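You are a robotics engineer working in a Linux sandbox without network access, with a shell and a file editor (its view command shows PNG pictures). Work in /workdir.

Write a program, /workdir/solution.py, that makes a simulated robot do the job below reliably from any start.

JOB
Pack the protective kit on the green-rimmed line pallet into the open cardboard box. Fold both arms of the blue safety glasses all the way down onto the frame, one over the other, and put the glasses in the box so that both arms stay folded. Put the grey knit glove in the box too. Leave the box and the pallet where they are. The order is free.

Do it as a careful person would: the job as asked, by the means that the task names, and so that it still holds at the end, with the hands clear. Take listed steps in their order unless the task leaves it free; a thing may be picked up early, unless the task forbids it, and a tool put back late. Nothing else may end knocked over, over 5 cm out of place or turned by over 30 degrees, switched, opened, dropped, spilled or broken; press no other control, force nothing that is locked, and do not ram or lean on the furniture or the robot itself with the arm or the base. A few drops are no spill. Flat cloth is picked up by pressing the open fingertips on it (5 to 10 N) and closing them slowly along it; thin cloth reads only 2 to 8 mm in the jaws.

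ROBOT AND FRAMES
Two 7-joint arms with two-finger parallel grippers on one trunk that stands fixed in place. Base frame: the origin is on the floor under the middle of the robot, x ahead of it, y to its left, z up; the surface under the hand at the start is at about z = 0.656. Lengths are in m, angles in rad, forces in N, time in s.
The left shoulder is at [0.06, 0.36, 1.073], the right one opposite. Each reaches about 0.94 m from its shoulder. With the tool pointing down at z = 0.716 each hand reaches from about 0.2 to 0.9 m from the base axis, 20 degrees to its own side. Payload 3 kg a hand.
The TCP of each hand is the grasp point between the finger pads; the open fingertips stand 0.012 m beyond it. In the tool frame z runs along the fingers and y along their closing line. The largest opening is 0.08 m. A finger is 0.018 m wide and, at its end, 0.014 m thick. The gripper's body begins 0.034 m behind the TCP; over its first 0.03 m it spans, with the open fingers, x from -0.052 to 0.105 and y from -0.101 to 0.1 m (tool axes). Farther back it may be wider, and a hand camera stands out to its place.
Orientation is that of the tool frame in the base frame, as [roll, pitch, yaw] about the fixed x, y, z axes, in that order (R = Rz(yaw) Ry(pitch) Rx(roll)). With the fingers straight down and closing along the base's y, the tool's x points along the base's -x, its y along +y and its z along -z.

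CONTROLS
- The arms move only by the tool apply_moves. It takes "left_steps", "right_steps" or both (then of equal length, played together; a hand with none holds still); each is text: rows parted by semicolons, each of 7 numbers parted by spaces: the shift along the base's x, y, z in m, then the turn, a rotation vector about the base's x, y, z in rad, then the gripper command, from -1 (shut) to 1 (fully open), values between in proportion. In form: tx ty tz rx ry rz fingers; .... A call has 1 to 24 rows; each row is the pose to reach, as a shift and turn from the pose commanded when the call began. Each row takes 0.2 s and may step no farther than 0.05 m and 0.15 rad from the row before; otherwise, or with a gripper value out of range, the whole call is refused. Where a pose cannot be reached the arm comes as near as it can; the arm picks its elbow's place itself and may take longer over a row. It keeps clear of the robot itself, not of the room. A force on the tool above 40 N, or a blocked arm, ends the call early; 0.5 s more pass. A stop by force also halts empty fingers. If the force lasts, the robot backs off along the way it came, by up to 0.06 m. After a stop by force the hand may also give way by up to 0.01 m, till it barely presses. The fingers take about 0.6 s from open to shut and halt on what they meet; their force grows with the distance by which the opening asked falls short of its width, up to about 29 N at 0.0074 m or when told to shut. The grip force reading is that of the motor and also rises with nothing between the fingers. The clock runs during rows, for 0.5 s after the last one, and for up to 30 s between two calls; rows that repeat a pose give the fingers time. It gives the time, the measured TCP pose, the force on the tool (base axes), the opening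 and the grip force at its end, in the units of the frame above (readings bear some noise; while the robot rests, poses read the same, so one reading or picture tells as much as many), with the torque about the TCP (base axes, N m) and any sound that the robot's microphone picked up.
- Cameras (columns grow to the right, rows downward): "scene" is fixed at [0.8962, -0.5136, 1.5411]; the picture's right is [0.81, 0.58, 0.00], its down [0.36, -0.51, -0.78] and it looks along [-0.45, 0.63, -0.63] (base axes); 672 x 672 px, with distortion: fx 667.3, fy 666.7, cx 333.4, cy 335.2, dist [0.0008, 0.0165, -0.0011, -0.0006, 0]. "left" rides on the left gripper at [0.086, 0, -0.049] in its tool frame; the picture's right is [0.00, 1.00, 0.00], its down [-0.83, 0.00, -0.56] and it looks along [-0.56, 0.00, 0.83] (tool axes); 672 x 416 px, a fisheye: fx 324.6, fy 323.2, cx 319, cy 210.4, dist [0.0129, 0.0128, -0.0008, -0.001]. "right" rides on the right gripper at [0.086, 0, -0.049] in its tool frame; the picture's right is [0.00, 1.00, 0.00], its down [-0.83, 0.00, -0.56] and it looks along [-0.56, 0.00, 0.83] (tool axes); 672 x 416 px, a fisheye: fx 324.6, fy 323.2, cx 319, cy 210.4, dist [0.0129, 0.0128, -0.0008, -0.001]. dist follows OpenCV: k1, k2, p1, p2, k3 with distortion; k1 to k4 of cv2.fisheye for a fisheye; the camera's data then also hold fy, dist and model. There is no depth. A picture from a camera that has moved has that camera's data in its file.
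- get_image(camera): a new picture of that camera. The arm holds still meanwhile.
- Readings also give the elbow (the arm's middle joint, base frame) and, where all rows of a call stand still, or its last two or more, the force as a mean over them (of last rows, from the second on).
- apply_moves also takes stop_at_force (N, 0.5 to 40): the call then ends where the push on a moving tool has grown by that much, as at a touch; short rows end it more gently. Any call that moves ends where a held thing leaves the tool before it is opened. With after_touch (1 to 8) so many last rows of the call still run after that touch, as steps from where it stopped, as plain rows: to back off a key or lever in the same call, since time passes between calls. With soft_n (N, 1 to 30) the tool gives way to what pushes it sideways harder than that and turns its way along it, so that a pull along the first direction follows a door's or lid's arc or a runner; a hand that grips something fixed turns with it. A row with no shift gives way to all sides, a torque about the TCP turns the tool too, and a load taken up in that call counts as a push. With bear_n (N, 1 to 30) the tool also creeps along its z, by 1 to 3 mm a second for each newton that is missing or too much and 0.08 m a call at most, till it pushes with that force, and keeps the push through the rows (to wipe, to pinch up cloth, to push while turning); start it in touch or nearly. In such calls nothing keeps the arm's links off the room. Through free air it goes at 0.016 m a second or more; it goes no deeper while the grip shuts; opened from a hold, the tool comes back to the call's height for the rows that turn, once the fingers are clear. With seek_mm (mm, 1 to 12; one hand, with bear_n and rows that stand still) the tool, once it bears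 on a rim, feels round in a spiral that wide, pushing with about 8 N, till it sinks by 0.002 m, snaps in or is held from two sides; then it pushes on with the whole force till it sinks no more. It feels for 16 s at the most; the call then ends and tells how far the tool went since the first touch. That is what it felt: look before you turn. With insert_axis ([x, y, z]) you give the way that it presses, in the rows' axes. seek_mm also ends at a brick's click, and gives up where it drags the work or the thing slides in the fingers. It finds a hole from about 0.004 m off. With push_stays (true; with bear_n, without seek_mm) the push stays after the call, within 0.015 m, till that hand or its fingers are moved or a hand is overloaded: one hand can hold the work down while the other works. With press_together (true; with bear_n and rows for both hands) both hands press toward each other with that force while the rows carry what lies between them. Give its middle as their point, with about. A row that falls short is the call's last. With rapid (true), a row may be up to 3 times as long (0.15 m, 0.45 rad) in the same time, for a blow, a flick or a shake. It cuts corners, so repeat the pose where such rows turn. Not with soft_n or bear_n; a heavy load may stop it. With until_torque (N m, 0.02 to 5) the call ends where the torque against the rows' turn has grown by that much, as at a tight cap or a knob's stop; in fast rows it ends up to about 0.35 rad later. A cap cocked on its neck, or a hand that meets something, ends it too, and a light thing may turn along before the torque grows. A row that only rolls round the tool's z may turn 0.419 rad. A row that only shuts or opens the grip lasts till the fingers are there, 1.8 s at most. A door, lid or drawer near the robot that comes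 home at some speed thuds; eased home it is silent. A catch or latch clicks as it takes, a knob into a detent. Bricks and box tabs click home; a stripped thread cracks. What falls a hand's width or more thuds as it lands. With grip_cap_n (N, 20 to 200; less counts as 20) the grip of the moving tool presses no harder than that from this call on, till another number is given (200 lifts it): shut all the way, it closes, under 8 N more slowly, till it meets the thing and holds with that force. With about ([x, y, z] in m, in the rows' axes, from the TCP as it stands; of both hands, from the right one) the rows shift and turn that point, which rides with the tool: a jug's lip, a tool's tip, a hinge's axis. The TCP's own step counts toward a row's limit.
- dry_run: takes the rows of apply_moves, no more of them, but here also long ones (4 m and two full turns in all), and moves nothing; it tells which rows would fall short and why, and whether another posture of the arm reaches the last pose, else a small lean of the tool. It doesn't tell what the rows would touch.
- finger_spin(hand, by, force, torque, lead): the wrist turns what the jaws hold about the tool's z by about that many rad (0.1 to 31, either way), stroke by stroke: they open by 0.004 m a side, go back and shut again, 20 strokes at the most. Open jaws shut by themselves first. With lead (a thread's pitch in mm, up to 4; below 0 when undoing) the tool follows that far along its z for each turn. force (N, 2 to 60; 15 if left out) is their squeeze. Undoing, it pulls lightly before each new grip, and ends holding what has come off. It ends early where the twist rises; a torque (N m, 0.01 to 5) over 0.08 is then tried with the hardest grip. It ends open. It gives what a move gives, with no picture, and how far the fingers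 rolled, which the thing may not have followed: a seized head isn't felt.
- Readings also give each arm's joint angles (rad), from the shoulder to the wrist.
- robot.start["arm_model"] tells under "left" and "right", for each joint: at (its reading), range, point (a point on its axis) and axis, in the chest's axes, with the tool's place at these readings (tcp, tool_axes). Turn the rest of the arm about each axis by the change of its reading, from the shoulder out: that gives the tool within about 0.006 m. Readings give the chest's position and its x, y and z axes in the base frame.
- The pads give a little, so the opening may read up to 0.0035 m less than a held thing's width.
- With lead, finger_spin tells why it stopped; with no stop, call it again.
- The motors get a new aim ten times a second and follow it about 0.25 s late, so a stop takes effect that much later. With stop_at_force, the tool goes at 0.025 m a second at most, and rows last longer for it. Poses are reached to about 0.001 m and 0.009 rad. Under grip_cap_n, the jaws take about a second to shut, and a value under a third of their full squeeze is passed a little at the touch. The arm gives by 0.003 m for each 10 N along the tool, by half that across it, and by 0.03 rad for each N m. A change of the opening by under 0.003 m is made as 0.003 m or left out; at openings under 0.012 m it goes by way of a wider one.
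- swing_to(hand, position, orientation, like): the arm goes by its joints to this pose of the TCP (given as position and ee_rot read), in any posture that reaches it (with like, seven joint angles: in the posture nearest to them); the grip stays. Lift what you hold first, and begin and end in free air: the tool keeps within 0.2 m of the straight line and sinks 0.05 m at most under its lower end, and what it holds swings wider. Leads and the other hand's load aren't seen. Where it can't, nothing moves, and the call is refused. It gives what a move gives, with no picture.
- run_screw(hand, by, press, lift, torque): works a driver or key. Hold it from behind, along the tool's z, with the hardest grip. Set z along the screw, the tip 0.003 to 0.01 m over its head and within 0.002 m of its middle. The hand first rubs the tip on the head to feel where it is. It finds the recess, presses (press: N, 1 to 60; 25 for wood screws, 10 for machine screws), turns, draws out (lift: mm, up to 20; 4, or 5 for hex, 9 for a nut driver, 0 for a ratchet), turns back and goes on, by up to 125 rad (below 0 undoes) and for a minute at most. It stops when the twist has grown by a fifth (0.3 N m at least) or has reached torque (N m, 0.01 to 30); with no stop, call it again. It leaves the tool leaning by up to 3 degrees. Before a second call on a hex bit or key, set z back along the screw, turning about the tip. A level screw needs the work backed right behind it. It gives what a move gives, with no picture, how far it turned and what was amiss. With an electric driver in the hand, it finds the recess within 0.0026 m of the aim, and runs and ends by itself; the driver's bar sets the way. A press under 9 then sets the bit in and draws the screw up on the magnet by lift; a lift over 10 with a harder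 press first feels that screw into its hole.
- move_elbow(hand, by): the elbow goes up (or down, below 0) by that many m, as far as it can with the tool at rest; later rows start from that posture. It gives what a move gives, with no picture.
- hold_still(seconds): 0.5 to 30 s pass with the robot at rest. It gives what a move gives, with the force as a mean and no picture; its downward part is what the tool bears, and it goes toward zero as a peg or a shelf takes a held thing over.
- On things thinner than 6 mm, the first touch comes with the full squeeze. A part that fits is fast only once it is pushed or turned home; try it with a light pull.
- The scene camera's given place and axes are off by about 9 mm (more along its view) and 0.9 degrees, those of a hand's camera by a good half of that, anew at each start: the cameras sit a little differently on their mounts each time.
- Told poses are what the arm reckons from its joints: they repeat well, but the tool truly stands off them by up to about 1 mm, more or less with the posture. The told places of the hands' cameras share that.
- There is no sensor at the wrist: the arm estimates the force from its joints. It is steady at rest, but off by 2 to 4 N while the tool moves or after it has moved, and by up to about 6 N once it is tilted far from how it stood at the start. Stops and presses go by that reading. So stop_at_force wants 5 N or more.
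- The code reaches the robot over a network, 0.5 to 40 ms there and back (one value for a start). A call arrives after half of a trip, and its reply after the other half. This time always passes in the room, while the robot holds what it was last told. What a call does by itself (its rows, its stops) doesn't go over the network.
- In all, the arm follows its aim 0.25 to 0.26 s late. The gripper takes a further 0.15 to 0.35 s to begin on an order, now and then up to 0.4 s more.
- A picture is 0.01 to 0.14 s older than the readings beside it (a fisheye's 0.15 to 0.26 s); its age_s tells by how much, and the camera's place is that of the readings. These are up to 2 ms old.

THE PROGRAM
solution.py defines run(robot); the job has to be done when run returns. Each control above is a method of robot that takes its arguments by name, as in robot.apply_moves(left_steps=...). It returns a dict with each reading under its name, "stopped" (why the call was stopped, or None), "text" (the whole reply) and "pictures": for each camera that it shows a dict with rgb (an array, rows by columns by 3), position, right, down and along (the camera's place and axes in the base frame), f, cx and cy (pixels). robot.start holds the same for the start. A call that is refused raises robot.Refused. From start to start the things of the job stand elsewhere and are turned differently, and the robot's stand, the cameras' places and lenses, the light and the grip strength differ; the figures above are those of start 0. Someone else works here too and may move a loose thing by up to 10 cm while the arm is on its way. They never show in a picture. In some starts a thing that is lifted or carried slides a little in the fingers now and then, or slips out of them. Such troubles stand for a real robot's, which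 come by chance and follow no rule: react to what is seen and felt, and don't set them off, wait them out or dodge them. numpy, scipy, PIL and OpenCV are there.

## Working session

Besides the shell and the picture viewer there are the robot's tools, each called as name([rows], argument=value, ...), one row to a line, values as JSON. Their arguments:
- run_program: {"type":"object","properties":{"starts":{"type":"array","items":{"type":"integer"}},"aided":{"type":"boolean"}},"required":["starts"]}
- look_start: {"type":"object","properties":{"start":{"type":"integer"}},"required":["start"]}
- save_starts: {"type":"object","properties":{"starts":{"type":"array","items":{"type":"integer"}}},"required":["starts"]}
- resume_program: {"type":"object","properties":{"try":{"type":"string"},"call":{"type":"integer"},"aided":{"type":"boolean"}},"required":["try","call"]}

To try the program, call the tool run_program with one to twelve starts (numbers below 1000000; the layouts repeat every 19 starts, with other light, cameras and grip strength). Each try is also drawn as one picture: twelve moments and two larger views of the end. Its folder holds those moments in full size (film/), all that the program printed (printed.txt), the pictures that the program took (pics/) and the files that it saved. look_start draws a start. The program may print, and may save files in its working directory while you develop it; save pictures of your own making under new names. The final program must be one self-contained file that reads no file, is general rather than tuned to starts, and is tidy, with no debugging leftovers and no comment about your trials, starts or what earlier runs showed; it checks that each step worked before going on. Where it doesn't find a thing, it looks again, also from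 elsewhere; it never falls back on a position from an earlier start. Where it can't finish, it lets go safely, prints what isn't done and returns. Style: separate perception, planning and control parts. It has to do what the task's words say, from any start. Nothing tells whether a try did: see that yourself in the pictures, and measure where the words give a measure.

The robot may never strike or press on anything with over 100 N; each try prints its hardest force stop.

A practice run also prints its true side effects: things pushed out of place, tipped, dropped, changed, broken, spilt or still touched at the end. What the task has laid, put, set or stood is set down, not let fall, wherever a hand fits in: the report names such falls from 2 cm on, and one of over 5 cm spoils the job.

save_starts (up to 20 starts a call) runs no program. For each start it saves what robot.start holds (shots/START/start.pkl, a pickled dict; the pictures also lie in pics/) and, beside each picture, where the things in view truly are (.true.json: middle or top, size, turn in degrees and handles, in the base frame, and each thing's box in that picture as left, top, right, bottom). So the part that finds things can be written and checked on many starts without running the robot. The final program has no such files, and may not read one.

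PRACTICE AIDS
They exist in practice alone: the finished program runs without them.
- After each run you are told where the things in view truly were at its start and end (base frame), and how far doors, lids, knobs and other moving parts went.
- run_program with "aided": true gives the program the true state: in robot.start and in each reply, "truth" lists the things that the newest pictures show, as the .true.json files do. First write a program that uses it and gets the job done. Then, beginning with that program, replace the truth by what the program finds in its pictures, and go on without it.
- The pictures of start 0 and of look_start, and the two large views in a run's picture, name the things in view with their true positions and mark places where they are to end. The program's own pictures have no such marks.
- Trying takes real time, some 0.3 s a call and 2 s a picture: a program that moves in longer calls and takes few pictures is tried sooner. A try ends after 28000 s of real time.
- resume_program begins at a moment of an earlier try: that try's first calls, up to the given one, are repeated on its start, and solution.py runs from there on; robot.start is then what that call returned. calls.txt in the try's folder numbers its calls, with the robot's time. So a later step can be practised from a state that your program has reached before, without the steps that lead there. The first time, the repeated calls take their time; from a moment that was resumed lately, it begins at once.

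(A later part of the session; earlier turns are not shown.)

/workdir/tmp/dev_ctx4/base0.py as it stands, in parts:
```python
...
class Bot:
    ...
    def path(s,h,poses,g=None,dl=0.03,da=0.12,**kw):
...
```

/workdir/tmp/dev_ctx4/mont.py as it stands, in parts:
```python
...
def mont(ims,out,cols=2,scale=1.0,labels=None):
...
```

run_program(starts=[173,174,175,177,178,179,180,181,182,183], aided=false)

```text
start 173: the program ran to its end; ended at 216 s after 128 calls; force stops 0; side effects: none; picture: runs/051_start173/film.png
truly, at the start (base frame, m): glasses left arm middle [0.556, -0.048, 0.82], turned to 0.0 degrees (shut 0.0, open 88.0); glasses right arm middle [0.428, -0.115, 0.82], turned to 0.0 degrees (shut 0.0, open 88.0); safety glasses middle [0.486, -0.068, 0.74], turned -156.0 degrees; open carton top [0.511, 0.193, 0.726], turned 8.0 degrees; knit glove middle [0.738, -0.153, 0.733]; open cardboard box middle [0.513, 0.191, 0.84], turned 8.0 degrees
truly, at the end (base frame, m): glasses left arm middle [0.423, 0.118, 0.769], turned to 88.0 degrees (shut 0.0, open 88.0); glasses right arm middle [0.438, 0.14, 0.77], turned to 87.2 degrees (shut 0.0, open 88.0); safety glasses middle [0.439, 0.116, 0.746], turned 37.0 degrees; open carton top [0.511, 0.193, 0.726], turned 8.0 degrees; knit glove middle [0.6, 0.196, 0.739]; open cardboard box middle [0.513, 0.191, 0.84], turned 8.0 degrees
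truly, parts that move: glasses left arm turns from 0 (shut) to 88 (open) degrees: 0 at the start, 0 to 88 on the way, 88 at the end; glasses right arm turns from 0 (shut) to 88 (open) degrees: 0 at the start, 0 to 88 on the way, 87.2 at the end; first pallet turntable turns from 0 (shut) to 360 (open) degrees: 0 at the start, 0 to 0 on the way, 0 at the end; conveyor roller turns from 0 (shut) to 360 (open) degrees: 0 at the start, 0 to 0.1 on the way, 0.1 at the end; conveyor roller turns from 0 (shut) to 360 (open) degrees: 0 at the start, 0 to 0.1 on the way, 0.1 at the end; conveyor roller turns from 0 (shut) to 360 (open) degrees: 0 at the start, 0 to 0.1 on the way, 0.1 at the end; conveyor roller turns from 0 (shut) to 360 (open) degrees: 0 at the start, 0 to 0 on the way, 0 at the end; conveyor roller turns from 0 (shut) to 360 (open) degrees: 0 at the start, 0 to 0.1 on the way, 0.1 at the end
The glasses are folded and packed, and so is the glove.

start 174: the program ran to its end; ended at 324 s after 183 calls; force stops 0; side effects: none; picture: runs/051_start174/film.png
truly, at the start (base frame, m): glasses left arm middle [0.467, -0.077, 0.82], turned to 0.0 degrees (shut 0.0, open 88.0); glasses right arm middle [0.608, -0.105, 0.82], turned to 0.0 degrees (shut 0.0, open 88.0); safety glasses middle [0.534, -0.105, 0.74], turned -14.0 degrees; open carton top [0.798, 0.142, 0.726], turned -176.0 degrees; knit glove middle [0.738, -0.203, 0.733]; open cardboard box middle [0.796, 0.145, 0.84], turned -176.0 degrees
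truly, at the end (base frame, m): glasses left arm middle [0.74, 0.079, 0.769], turned to 88.0 degrees (shut 0.0, open 88.0); glasses right arm middle [0.724, 0.058, 0.769], turned to 88.0 degrees (shut 0.0, open 88.0); safety glasses middle [0.723, 0.081, 0.746], turned -145.0 degrees; open carton top [0.798, 0.142, 0.726], turned -176.0 degrees; knit glove middle [0.867, 0.144, 0.739]; open cardboard box middle [0.796, 0.145, 0.84], turned -176.0 degrees
truly, parts that move: glasses left arm turns from 0 (shut) to 88 (open) degrees: 0 at the start, 0 to 88 on the way, 88 at the end; glasses right arm turns from 0 (shut) to 88 (open) degrees: 0 at the start, 0 to 88 on the way, 88 at the end; first pallet turntable turns from 0 (shut) to 360 (open) degrees: 0 at the start, 0 to 0 on the way, -0 at the end; conveyor roller turns from 0 (shut) to 360 (open) degrees: 0 at the start, 0 to 0 on the way, -0 at the end; conveyor roller turns from 0 (shut) to 360 (open) degrees: 0 at the start, 0 to 0 on the way, -0 at the end; conveyor roller turns from 0 (shut) to 360 (open) degrees: 0 at the start, 0 to 0 on the way, -0 at the end; conveyor roller turns from 0 (shut) to 360 (open) degrees: 0 at the start, 0 to 0 on the way, 0 at the end; conveyor roller turns from 0 (shut) to 360 (open) degrees: 0 at the start, 0 to 0 on the way, -0 at the end
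The glasses are folded and packed, and so is the glove.

start 175: the program ran to its end; ended at 364 s after 210 calls; force stops 0; side effects: none; picture: runs/051_start175/film.png
truly, at the start (base frame, m): glasses left arm middle [0.364, -0.162, 0.82], turned to 0.0 degrees (shut 0.0, open 88.0); glasses right arm middle [0.482, -0.08, 0.82], turned to 0.0 degrees (shut 0.0, open 88.0); safety glasses middle [0.431, -0.134, 0.74], turned 31.0 degrees; open carton top [0.51, 0.152, 0.726], turned -170.0 degrees; knit glove middle [0.688, -0.153, 0.733]; open cardboard box middle [0.507, 0.154, 0.84], turned -170.0 degrees
truly, at the end (base frame, m): glasses left arm middle [0.587, 0.181, 0.769], turned to 88.0 degrees (shut 0.0, open 88.0); glasses right arm middle [0.61, 0.167, 0.769], turned to 88.0 degrees (shut 0.0, open 88.0); safety glasses middle [0.587, 0.164, 0.746], turned -49.0 degrees; open carton top [0.51, 0.152, 0.726], turned -170.0 degrees; knit glove middle [0.445, 0.115, 0.739]; open cardboard box middle [0.508, 0.154, 0.84], turned -170.0 degrees
truly, parts that move: glasses left arm turns from 0 (shut) to 88 (open) degrees: 0 at the start, 0 to 88 on the way, 88 at the end; glasses right arm turns from 0 (shut) to 88 (open) degrees: 0 at the start, 0 to 88 on the way, 88 at the end; first pallet turntable turns from 0 (shut) to 360 (open) degrees: 0 at the start, 0 to 0 on the way, -0 at the end; conveyor roller turns from 0 (shut) to 360 (open) degrees: 0 at the start, 0 to 0.1 on the way, 0 at the end; conveyor roller turns from 0 (shut) to 360 (open) degrees: 0 at the start, 0 to 0.1 on the way, 0 at the end; conveyor roller turns from 0 (shut) to 360 (open) degrees: 0 at the start, 0 to 0 on the way, 0 at the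 end; conveyor roller turns from 0 (shut) to 360 (open) degrees: 0 at the start, 0 to 0 on the way, 0 at the end; second core drill carriage lock turns from 0 (shut) to 180 (open) degrees: 0 at the start, 0 to 0 on the way, 0 at the end
Looking again: the right hand stopped in row 6 (right hand): the held thing left the tool.
The glasses are folded and packed, and so is the glove.

start 177: the program ran to its end; ended at 302 s after 174 calls; force stops 0; side effects: none; picture: runs/051_start177/film.png
truly, at the start (base frame, m): glasses left arm middle [0.63, -0.212, 0.82], turned to 0.0 degrees (shut 0.0, open 88.0); glasses right arm middle [0.489, -0.183, 0.82], turned to 0.0 degrees (shut 0.0, open 88.0); safety glasses middle [0.563, -0.183, 0.74], turned 166.0 degrees; open carton top [0.761, 0.136, 0.726], turned -179.0 degrees; knit glove middle [0.738, -0.153, 0.733]; open cardboard box middle [0.759, 0.139, 0.84], turned -179.0 degrees
truly, at the end (base frame, m): glasses left arm middle [0.661, 0.114, 0.769], turned to 88.0 degrees (shut 0.0, open 88.0); glasses right arm middle [0.679, 0.133, 0.769], turned to 88.0 degrees (shut 0.0, open 88.0); safety glasses middle [0.677, 0.11, 0.746], turned 30.0 degrees; open carton top [0.761, 0.136, 0.726], turned -179.0 degrees; knit glove middle [0.82, 0.104, 0.739]; open cardboard box middle [0.759, 0.139, 0.84], turned -179.0 degrees
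truly, parts that move: glasses left arm turns from 0 (shut) to 88 (open) degrees: 0 at the start, 0 to 88 on the way, 88 at the end; glasses right arm turns from 0 (shut) to 88 (open) degrees: 0 at the start, 0 to 88 on the way, 88 at the end; first pallet turntable turns from 0 (shut) to 360 (open) degrees: 0 at the start, 0 to 0 on the way, 0 at the end; conveyor roller turns from 0 (shut) to 360 (open) degrees: 0 at the start, 0 to 0.1 on the way, 0.1 at the end; conveyor roller turns from 0 (shut) to 360 (open) degrees: 0 at the start, 0 to 0.1 on the way, 0.1 at the end; conveyor roller turns from 0 (shut) to 360 (open) degrees: 0 at the start, 0 to 0 on the way, 0 at the end; conveyor roller turns from 0 (shut) to 360 (open) degrees: 0 at the start, 0 to 0.1 on the way, 0.1 at the end; conveyor roller turns from 0 (shut) to 360 (open) degrees: 0 at the start, 0 to 0 on the way, 0 at the end
The glasses are folded and packed, and so is the glove.

start 178: the program ran to its end; ended at 229 s after 125 calls; force stops 0; side effects: none; picture: runs/051_start178/film.png
truly, at the start (base frame, m): glasses left arm middle [0.382, -0.173, 0.82], turned to 0.0 degrees (shut 0.0, open 88.0); glasses right arm middle [0.278, -0.073, 0.82], turned to 0.0 degrees (shut 0.0, open 88.0); safety glasses middle [0.341, -0.113, 0.74], turned 133.0 degrees; open carton top [0.592, 0.152, 0.726], turned -90.0 degrees; knit glove middle [0.688, -0.203, 0.733]; open cardboard box middle [0.589, 0.15, 0.84], turned -90.0 degrees
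truly, at the end (base frame, m): glasses left arm middle [0.577, 0.238, 0.769], turned to 88.0 degrees (shut 0.0, open 88.0); glasses right arm middle [0.551, 0.243, 0.769], turned to 88.0 degrees (shut 0.0, open 88.0); safety glasses middle [0.571, 0.255, 0.746], turned 152.0 degrees; open carton top [0.592, 0.152, 0.726], turned -91.0 degrees; knit glove middle [0.617, 0.11, 0.739]; open cardboard box middle [0.589, 0.15, 0.84], turned -91.0 degrees
truly, parts that move: glasses left arm turns from 0 (shut) to 88 (open) degrees: 0 at the start, 0 to 88 on the way, 88 at the end; glasses right arm turns from 0 (shut) to 88 (open) degrees: 0 at the start, 0 to 88 on the way, 88 at the end; second core drill carriage lock turns from 0 (shut) to 180 (open) degrees: 0 at the start, 0 to 0 on the way, 0 at the end; first pallet turntable turns from 0 (shut) to 360 (open) degrees: 0 at the start, 0 to 0 on the way, -0 at the end; conveyor roller turns from 0 (shut) to 360 (open) degrees: 0 at the start, 0 to 0.1 on the way, 0 at the end; conveyor roller turns from 0 (shut) to 360 (open) degrees: 0 at the start, 0 to 0.1 on the way, 0 at the end; conveyor roller turns from 0 (shut) to 360 (open) degrees: 0 at the start, 0 to 0.1 on the way, 0 at the end; conveyor roller turns from 0 (shut) to 360 (open) degrees: 0 at the start, 0 to 0 on the way, 0 at the end
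The glasses are folded and packed, and so is the glove.

start 179: the program ran to its end; ended at 219 s after 125 calls; force stops 0; side effects: none; picture: runs/051_start179/film.png
truly, at the start (base frame, m): glasses left arm middle [0.601, -0.248, 0.82], turned to 0.0 degrees (shut 0.0, open 88.0); glasses right arm middle [0.458, -0.23, 0.82], turned to 0.0 degrees (shut 0.0, open 88.0); safety glasses middle [0.532, -0.224, 0.74], turned 170.0 degrees; open carton top [0.544, 0.172, 0.726], turned -2.0 degrees; knit glove middle [0.738, -0.203, 0.733]; open cardboard box middle [0.546, 0.169, 0.84], turned -2.0 degrees
truly, at the end (base frame, m): glasses left arm middle [0.476, 0.164, 0.769], turned to 88.0 degrees (shut 0.0, open 88.0); glasses right arm middle [0.451, 0.156, 0.769], turned to 88.0 degrees (shut 0.0, open 88.0); safety glasses middle [0.464, 0.176, 0.746], turned 180.0 degrees; open carton top [0.544, 0.172, 0.726], turned -2.0 degrees; knit glove middle [0.628, 0.163, 0.739]; open cardboard box middle [0.546, 0.169, 0.84], turned -2.0 degrees
truly, parts that move: glasses left arm turns from 0 (shut) to 88 (open) degrees: 0 at the start, 0 to 88 on the way, 88 at the end; glasses right arm turns from 0 (shut) to 88 (open) degrees: 0 at the start, 0 to 88 on the way, 88 at the end; first pallet turntable turns from 0 (shut) to 360 (open) degrees: 0 at the start, 0 to 0 on the way, 0 at the end; conveyor roller turns from 0 (shut) to 360 (open) degrees: 0 at the start, 0 to 0 on the way, 0 at the end; conveyor roller turns from 0 (shut) to 360 (open) degrees: 0 at the start, 0 to 0.2 on the way, 0.2 at the end; conveyor roller turns from 0 (shut) to 360 (open) degrees: 0 at the start, 0 to 0.2 on the way, 0.2 at the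 end; conveyor roller turns from 0 (shut) to 360 (open) degrees: 0 at the start, 0 to 0.2 on the way, 0.2 at the end; conveyor roller turns from 0 (shut) to 360 (open) degrees: 0 at the start, 0 to 0 on the way, 0 at the end
The glasses are folded and packed, and so is the glove.

start 180: the program ran to its end; ended at 346 s after 197 calls; force stops 0; side effects: none; picture: runs/051_start180/film.png
truly, at the start (base frame, m): glasses left arm middle [0.571, -0.2, 0.82], turned to 0.0 degrees (shut 0.0, open 88.0); glasses right arm middle [0.451, -0.28, 0.82], turned to 0.0 degrees (shut 0.0, open 88.0); safety glasses middle [0.503, -0.227, 0.74], turned -150.0 degrees; open carton top [0.448, 0.129, 0.726], turned 3.0 degrees; knit glove middle [0.688, -0.153, 0.733]; open cardboard box middle [0.45, 0.126, 0.84], turned 3.0 degrees
truly, at the end (base frame, m): glasses left arm middle [0.535, 0.148, 0.769], turned to 88.0 degrees (shut 0.0, open 88.0); glasses right arm middle [0.539, 0.174, 0.769], turned to 88.0 degrees (shut 0.0, open 88.0); safety glasses middle [0.55, 0.154, 0.746], turned 64.0 degrees; open carton top [0.448, 0.129, 0.726], turned 3.0 degrees; knit glove middle [0.425, 0.151, 0.739]; open cardboard box middle [0.45, 0.126, 0.84], turned 3.0 degrees
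truly, parts that move: glasses left arm turns from 0 (shut) to 88 (open) degrees: 0 at the start, 0 to 88 on the way, 88 at the end; glasses right arm turns from 0 (shut) to 88 (open) degrees: 0 at the start, 0 to 88 on the way, 88 at the end; conveyor roller turns from 0 (shut) to 360 (open) degrees: 0 at the start, 0 to 0.3 on the way, 0.1 at the end; conveyor roller turns from 0 (shut) to 360 (open) degrees: 0 at the start, 0 to 0.1 on the way, 0.1 at the end; first pallet turntable turns from 0 (shut) to 360 (open) degrees: 0 at the start, 0 to 0 on the way, 0 at the end; conveyor roller turns from 0 (shut) to 360 (open) degrees: 0 at the start, 0 to 0 on the way, 0 at the end; conveyor roller turns from 0 (shut) to 360 (open) degrees: 0 at the start, 0 to 0 on the way, 0 at the end; second core drill carriage lock turns from 0 (shut) to 180 (open) degrees: 0 at the start, 0 to 0 on the way, 0 at the end
Looking again: the left hand stopped in row 5 (left hand): the held thing left the tool.
The glasses are folded and packed, and so is the glove.

start 181: the program ran to its end; ended at 223 s after 126 calls; force stops 0; side effects: none; picture: runs/051_start181/film.png
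truly, at the start (base frame, m): glasses left arm middle [0.52, -0.118, 0.82], turned to 0.0 degrees (shut 0.0, open 88.0); glasses right arm middle [0.517, -0.262, 0.82], turned to 0.0 degrees (shut 0.0, open 88.0); safety glasses middle [0.504, -0.189, 0.74], turned -94.0 degrees; open carton top [0.648, 0.109, 0.726], turned -7.0 degrees; knit glove middle [0.688, -0.203, 0.733]; open cardboard box middle [0.65, 0.106, 0.84], turned -7.0 degrees
truly, at the end (base frame, m): glasses left arm middle [0.569, 0.071, 0.769], turned to 88.0 degrees (shut 0.0, open 88.0); glasses right arm middle [0.578, 0.095, 0.769], turned to 88.0 degrees (shut 0.0, open 88.0); safety glasses middle [0.586, 0.073, 0.746], turned 51.0 degrees; open carton top [0.648, 0.109, 0.726], turned -7.0 degrees; knit glove middle [0.706, 0.081, 0.739]; open cardboard box middle [0.65, 0.106, 0.84], turned -7.0 degrees; second core drill carriage lock middle [0.554, 0.808, 1.094], turned to 0.0 degrees (shut 0.0, open 180.0)
truly, parts that move: glasses left arm turns from 0 (shut) to 88 (open) degrees: 0 at the start, 0 to 88 on the way, 88 at the end; glasses right arm turns from 0 (shut) to 88 (open) degrees: 0 at the start, 0 to 88 on the way, 88 at the end; second core drill carriage lock turns from 0 (shut) to 180 (open) degrees: 0 at the start, 0 to 0 on the way, 0 at the end; first pallet turntable turns from 0 (shut) to 360 (open) degrees: 0 at the start, 0 to 0 on the way, -0 at the end; conveyor roller turns from 0 (shut) to 360 (open) degrees: 0 at the start, 0 to 0 on the way, 0 at the end; conveyor roller turns from 0 (shut) to 360 (open) degrees: 0 at the start, 0 to 0 on the way, 0 at the end; conveyor roller turns from 0 (shut) to 360 (open) degrees: 0 at the start, 0 to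 0 on the way, 0 at the end; conveyor roller turns from 0 (shut) to 360 (open) degrees: 0 at the start, 0 to 0 on the way, 0 at the end
The glasses are folded and packed, and so is the glove.

start 182: the program ran to its end; ended at 257 s after 154 calls; force stops 0; side effects: none; picture: runs/051_start182/film.png
truly, at the start (base frame, m): glasses left arm middle [0.282, -0.023, 0.82], turned to 0.0 degrees (shut 0.0, open 88.0); glasses right arm middle [0.426, -0.025, 0.82], turned to 0.0 degrees (shut 0.0, open 88.0); safety glasses middle [0.353, -0.039, 0.74], turned -4.0 degrees; open carton top [0.561, 0.163, 0.726], turned -178.0 degrees; knit glove middle [0.688, -0.153, 0.733]; open cardboard box middle [0.559, 0.166, 0.84], turned -178.0 degrees
truly, at the end (base frame, m): glasses left arm middle [0.466, 0.144, 0.769], turned to 88.0 degrees (shut 0.0, open 88.0); glasses right arm middle [0.484, 0.164, 0.769], turned to 88.0 degrees (shut 0.0, open 88.0); safety glasses middle [0.483, 0.141, 0.746], turned 30.0 degrees; open carton top [0.561, 0.163, 0.726], turned -178.0 degrees; knit glove middle [0.622, 0.141, 0.739]; open cardboard box middle [0.559, 0.166, 0.84], turned -178.0 degrees
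truly, parts that move: glasses left arm turns from 0 (shut) to 88 (open) degrees: 0 at the start, 0 to 88 on the way, 88 at the end; glasses right arm turns from 0 (shut) to 88 (open) degrees: 0 at the start, 0 to 88 on the way, 88 at the end; first pallet turntable turns from 0 (shut) to 360 (open) degrees: 0 at the start, 0 to 0 on the way, 0 at the end; conveyor roller turns from 0 (shut) to 360 (open) degrees: 0 at the start, 0 to 0 on the way, -0 at the end; conveyor roller turns from 0 (shut) to 360 (open) degrees: 0 at the start, 0 to 0 on the way, -0 at the end; conveyor roller turns from 0 (shut) to 360 (open) degrees: 0 at the start, 0 to 0 on the way, -0 at the end; conveyor roller turns from 0 (shut) to 360 (open) degrees: 0 at the start, 0 to 0 on the way, 0 at the end; second core drill carriage lock turns from 0 (shut) to 180 (open) degrees: 0 at the start, 0 to 0 on the way, 0 at the end
The glasses are folded and packed, and so is the glove.

start 183: the program ran to its end; ended at 260 s after 151 calls; force stops 0; side effects: none; picture: runs/051_start183/film.png
truly, at the start (base frame, m): glasses left arm middle [0.425, 0.04, 0.82], turned to 0.0 degrees (shut 0.0, open 88.0); glasses right arm middle [0.552, -0.028, 0.82], turned to 0.0 degrees (shut 0.0, open 88.0); safety glasses middle [0.481, -0.007, 0.74], turned -31.0 degrees; open carton top [0.557, 0.245, 0.726], turned -178.0 degrees; knit glove middle [0.688, -0.103, 0.733]; open cardboard box middle [0.555, 0.248, 0.84], turned -178.0 degrees
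truly, at the end (base frame, m): glasses left arm middle [0.484, 0.197, 0.769], turned to 88.0 degrees (shut 0.0, open 88.0); glasses right arm middle [0.489, 0.223, 0.769], turned to 88.0 degrees (shut 0.0, open 88.0); safety glasses middle [0.5, 0.202, 0.746], turned 61.0 degrees; open carton top [0.557, 0.245, 0.726], turned -178.0 degrees; knit glove middle [0.617, 0.237, 0.739]; open cardboard box middle [0.555, 0.248, 0.84], turned -178.0 degrees
truly, parts that move: glasses left arm turns from 0 (shut) to 88 (open) degrees: 0 at the start, 0 to 88 on the way, 88 at the end; glasses right arm turns from 0 (shut) to 88 (open) degrees: 0 at the start, 0 to 88 on the way, 88 at the end; first pallet turntable turns from 0 (shut) to 360 (open) degrees: 0 at the start, 0 to 0 on the way, -0 at the end; conveyor roller turns from 0 (shut) to 360 (open) degrees: 0 at the start, 0 to 0 on the way, 0 at the end; conveyor roller turns from 0 (shut) to 360 (open) degrees: 0 at the start, 0 to 0 on the way, 0 at the end; conveyor roller turns from 0 (shut) to 360 (open) degrees: 0 at the start, 0 to 0 on the way, 0 at the end; conveyor roller turns from 0 (shut) to 360 (open) degrees: 0 at the start, 0 to 0 on the way, 0 at the end; conveyor roller turns from 0 (shut) to 360 (open) degrees: 0 at the start, 0 to 0 on the way, 0 at the end
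The glasses are folded and packed, and so is the glove.
```

View /workdir/runs/051_start175/film.png

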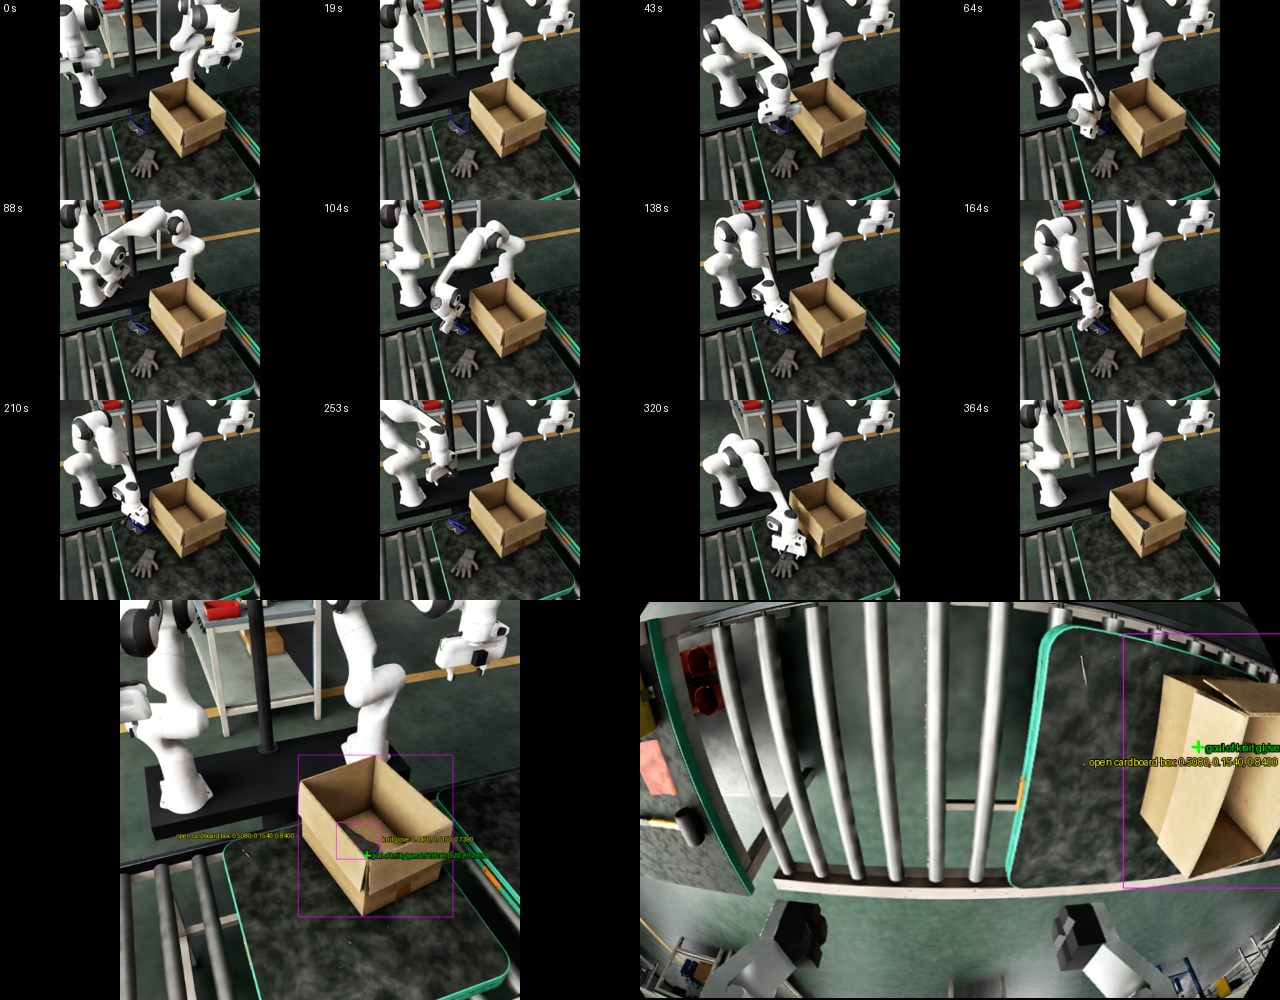

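View /workdir/runs/051_start180/film.png

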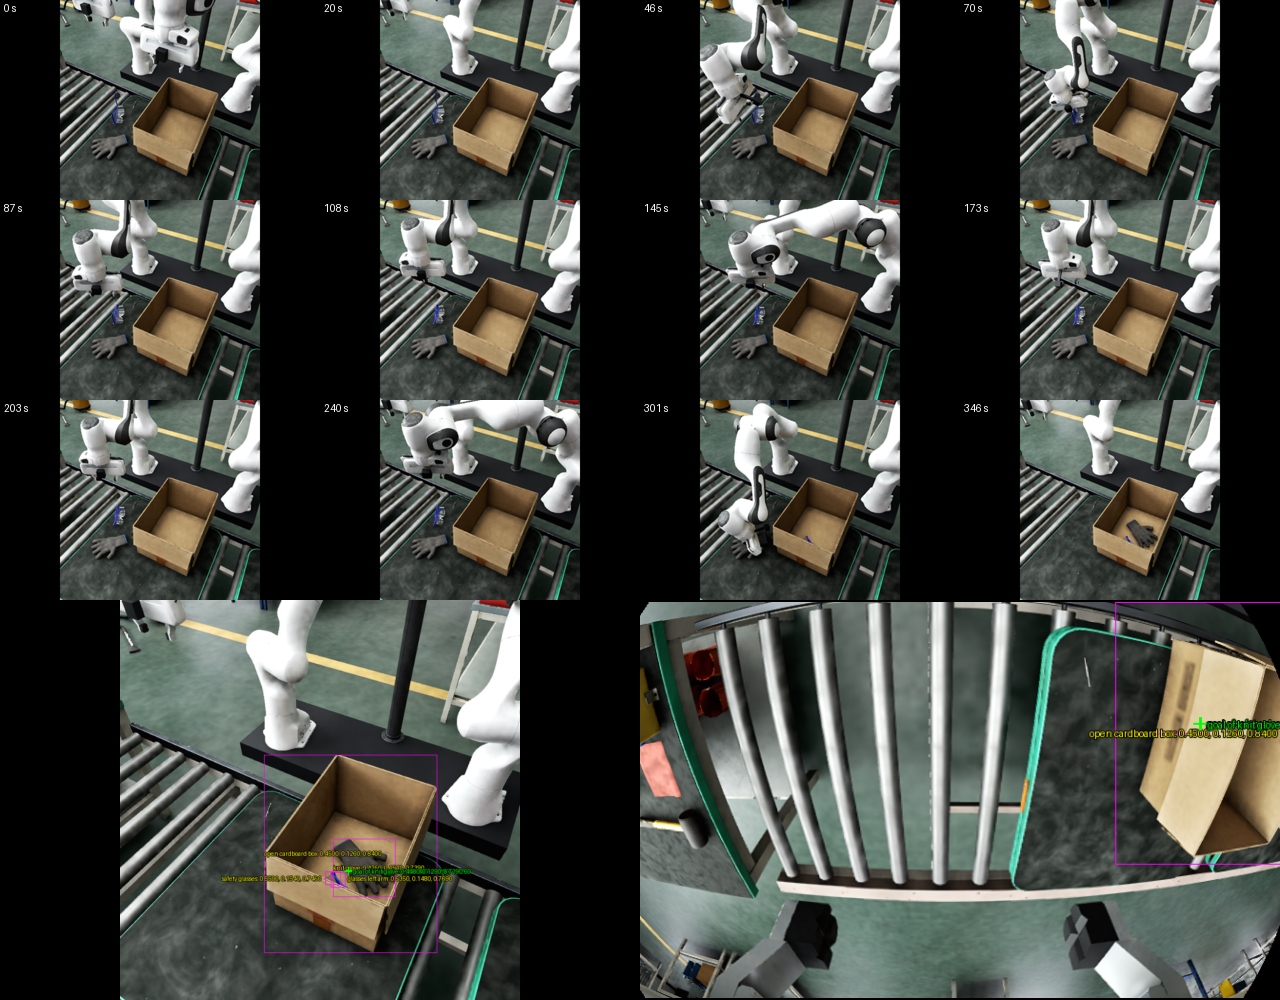

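```bash
cd /workdir; cat dev/mont.py; ls runs/051_start175/pics | tail -8; ls runs/051_start175/film; for s in 175 180; do echo == $s; grep -n -B3 -A2 "left the tool" runs/051_start$s/calls.txt | cut -c1-220; done; head -5 runs/051_start175/calls.txt | cut -c1-200
```

```text
import sys,cv2,numpy as np
def mont(ims,out,cols=2,scale=1.0,labels=None):
    h=max(i.shape[0] for i in ims); w=max(i.shape[1] for i in ims)
    o=[]
    for k,i in enumerate(ims):
        c=np.zeros((h,w,3),np.uint8); c[:i.shape[0],:i.shape[1]]=i
        c=cv2.resize(c,None,fx=scale,fy=scale,interpolation=cv2.INTER_AREA if scale<1 else cv2.INTER_CUBIC)
        cv2.putText(c,str(labels[k] if labels else k),(4,16),0,0.55,(0,255,255),1); o.append(c)
    while len(o)%cols: o.append(o[0]*0)
    cv2.imwrite(out,np.vstack([np.hstack(o[i:i+cols]) for i in range(0,len(o),cols)]))
if __name__=='__main__':
    fs=sys.argv[4:]
    mont([cv2.imread(f) for f in fs],sys.argv[1],int(sys.argv[2]),float(sys.argv[3]),[f.split('/')[-1][:-4] for f in fs])
217_right.json
217_right.png
230_right.json
230_right.png
240_right.json
240_right.png
246_left.json
246_left.png
00_0s.png
01_19s.png
02_43s.png
03_64s.png
04_88s.png
05_104s.png
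06_138s.png
07_164s.png
08_210s.png
09_253s.png
10_320s.png
11_364s.png
== 175
== 180
1 2.9 s swing_to
2 5.3 s swing_to
3 6.0 s apply_moves
4 7.1 s hold_still
5 7.1 s get_image
```

```bash
cd /workdir && cat > tmp/ends.py <<'EOF'
import sys,glob,cv2
sys.path.insert(0,'dev')
from mont import mont
ims=[];lab=[]
for d in sorted(glob.glob('runs/%s_start*'%sys.argv[1])):
    f=sorted(glob.glob(d+'/pics/*.png'))[-1]
    ims.append(cv2.imread(f)[:340,110:560]); lab.append(d.split('start')[1])
mont(ims,'tmp/ends.png',4,0.8,lab)
EOF
python tmp/ends.py 051
```

```text
(no output)
```

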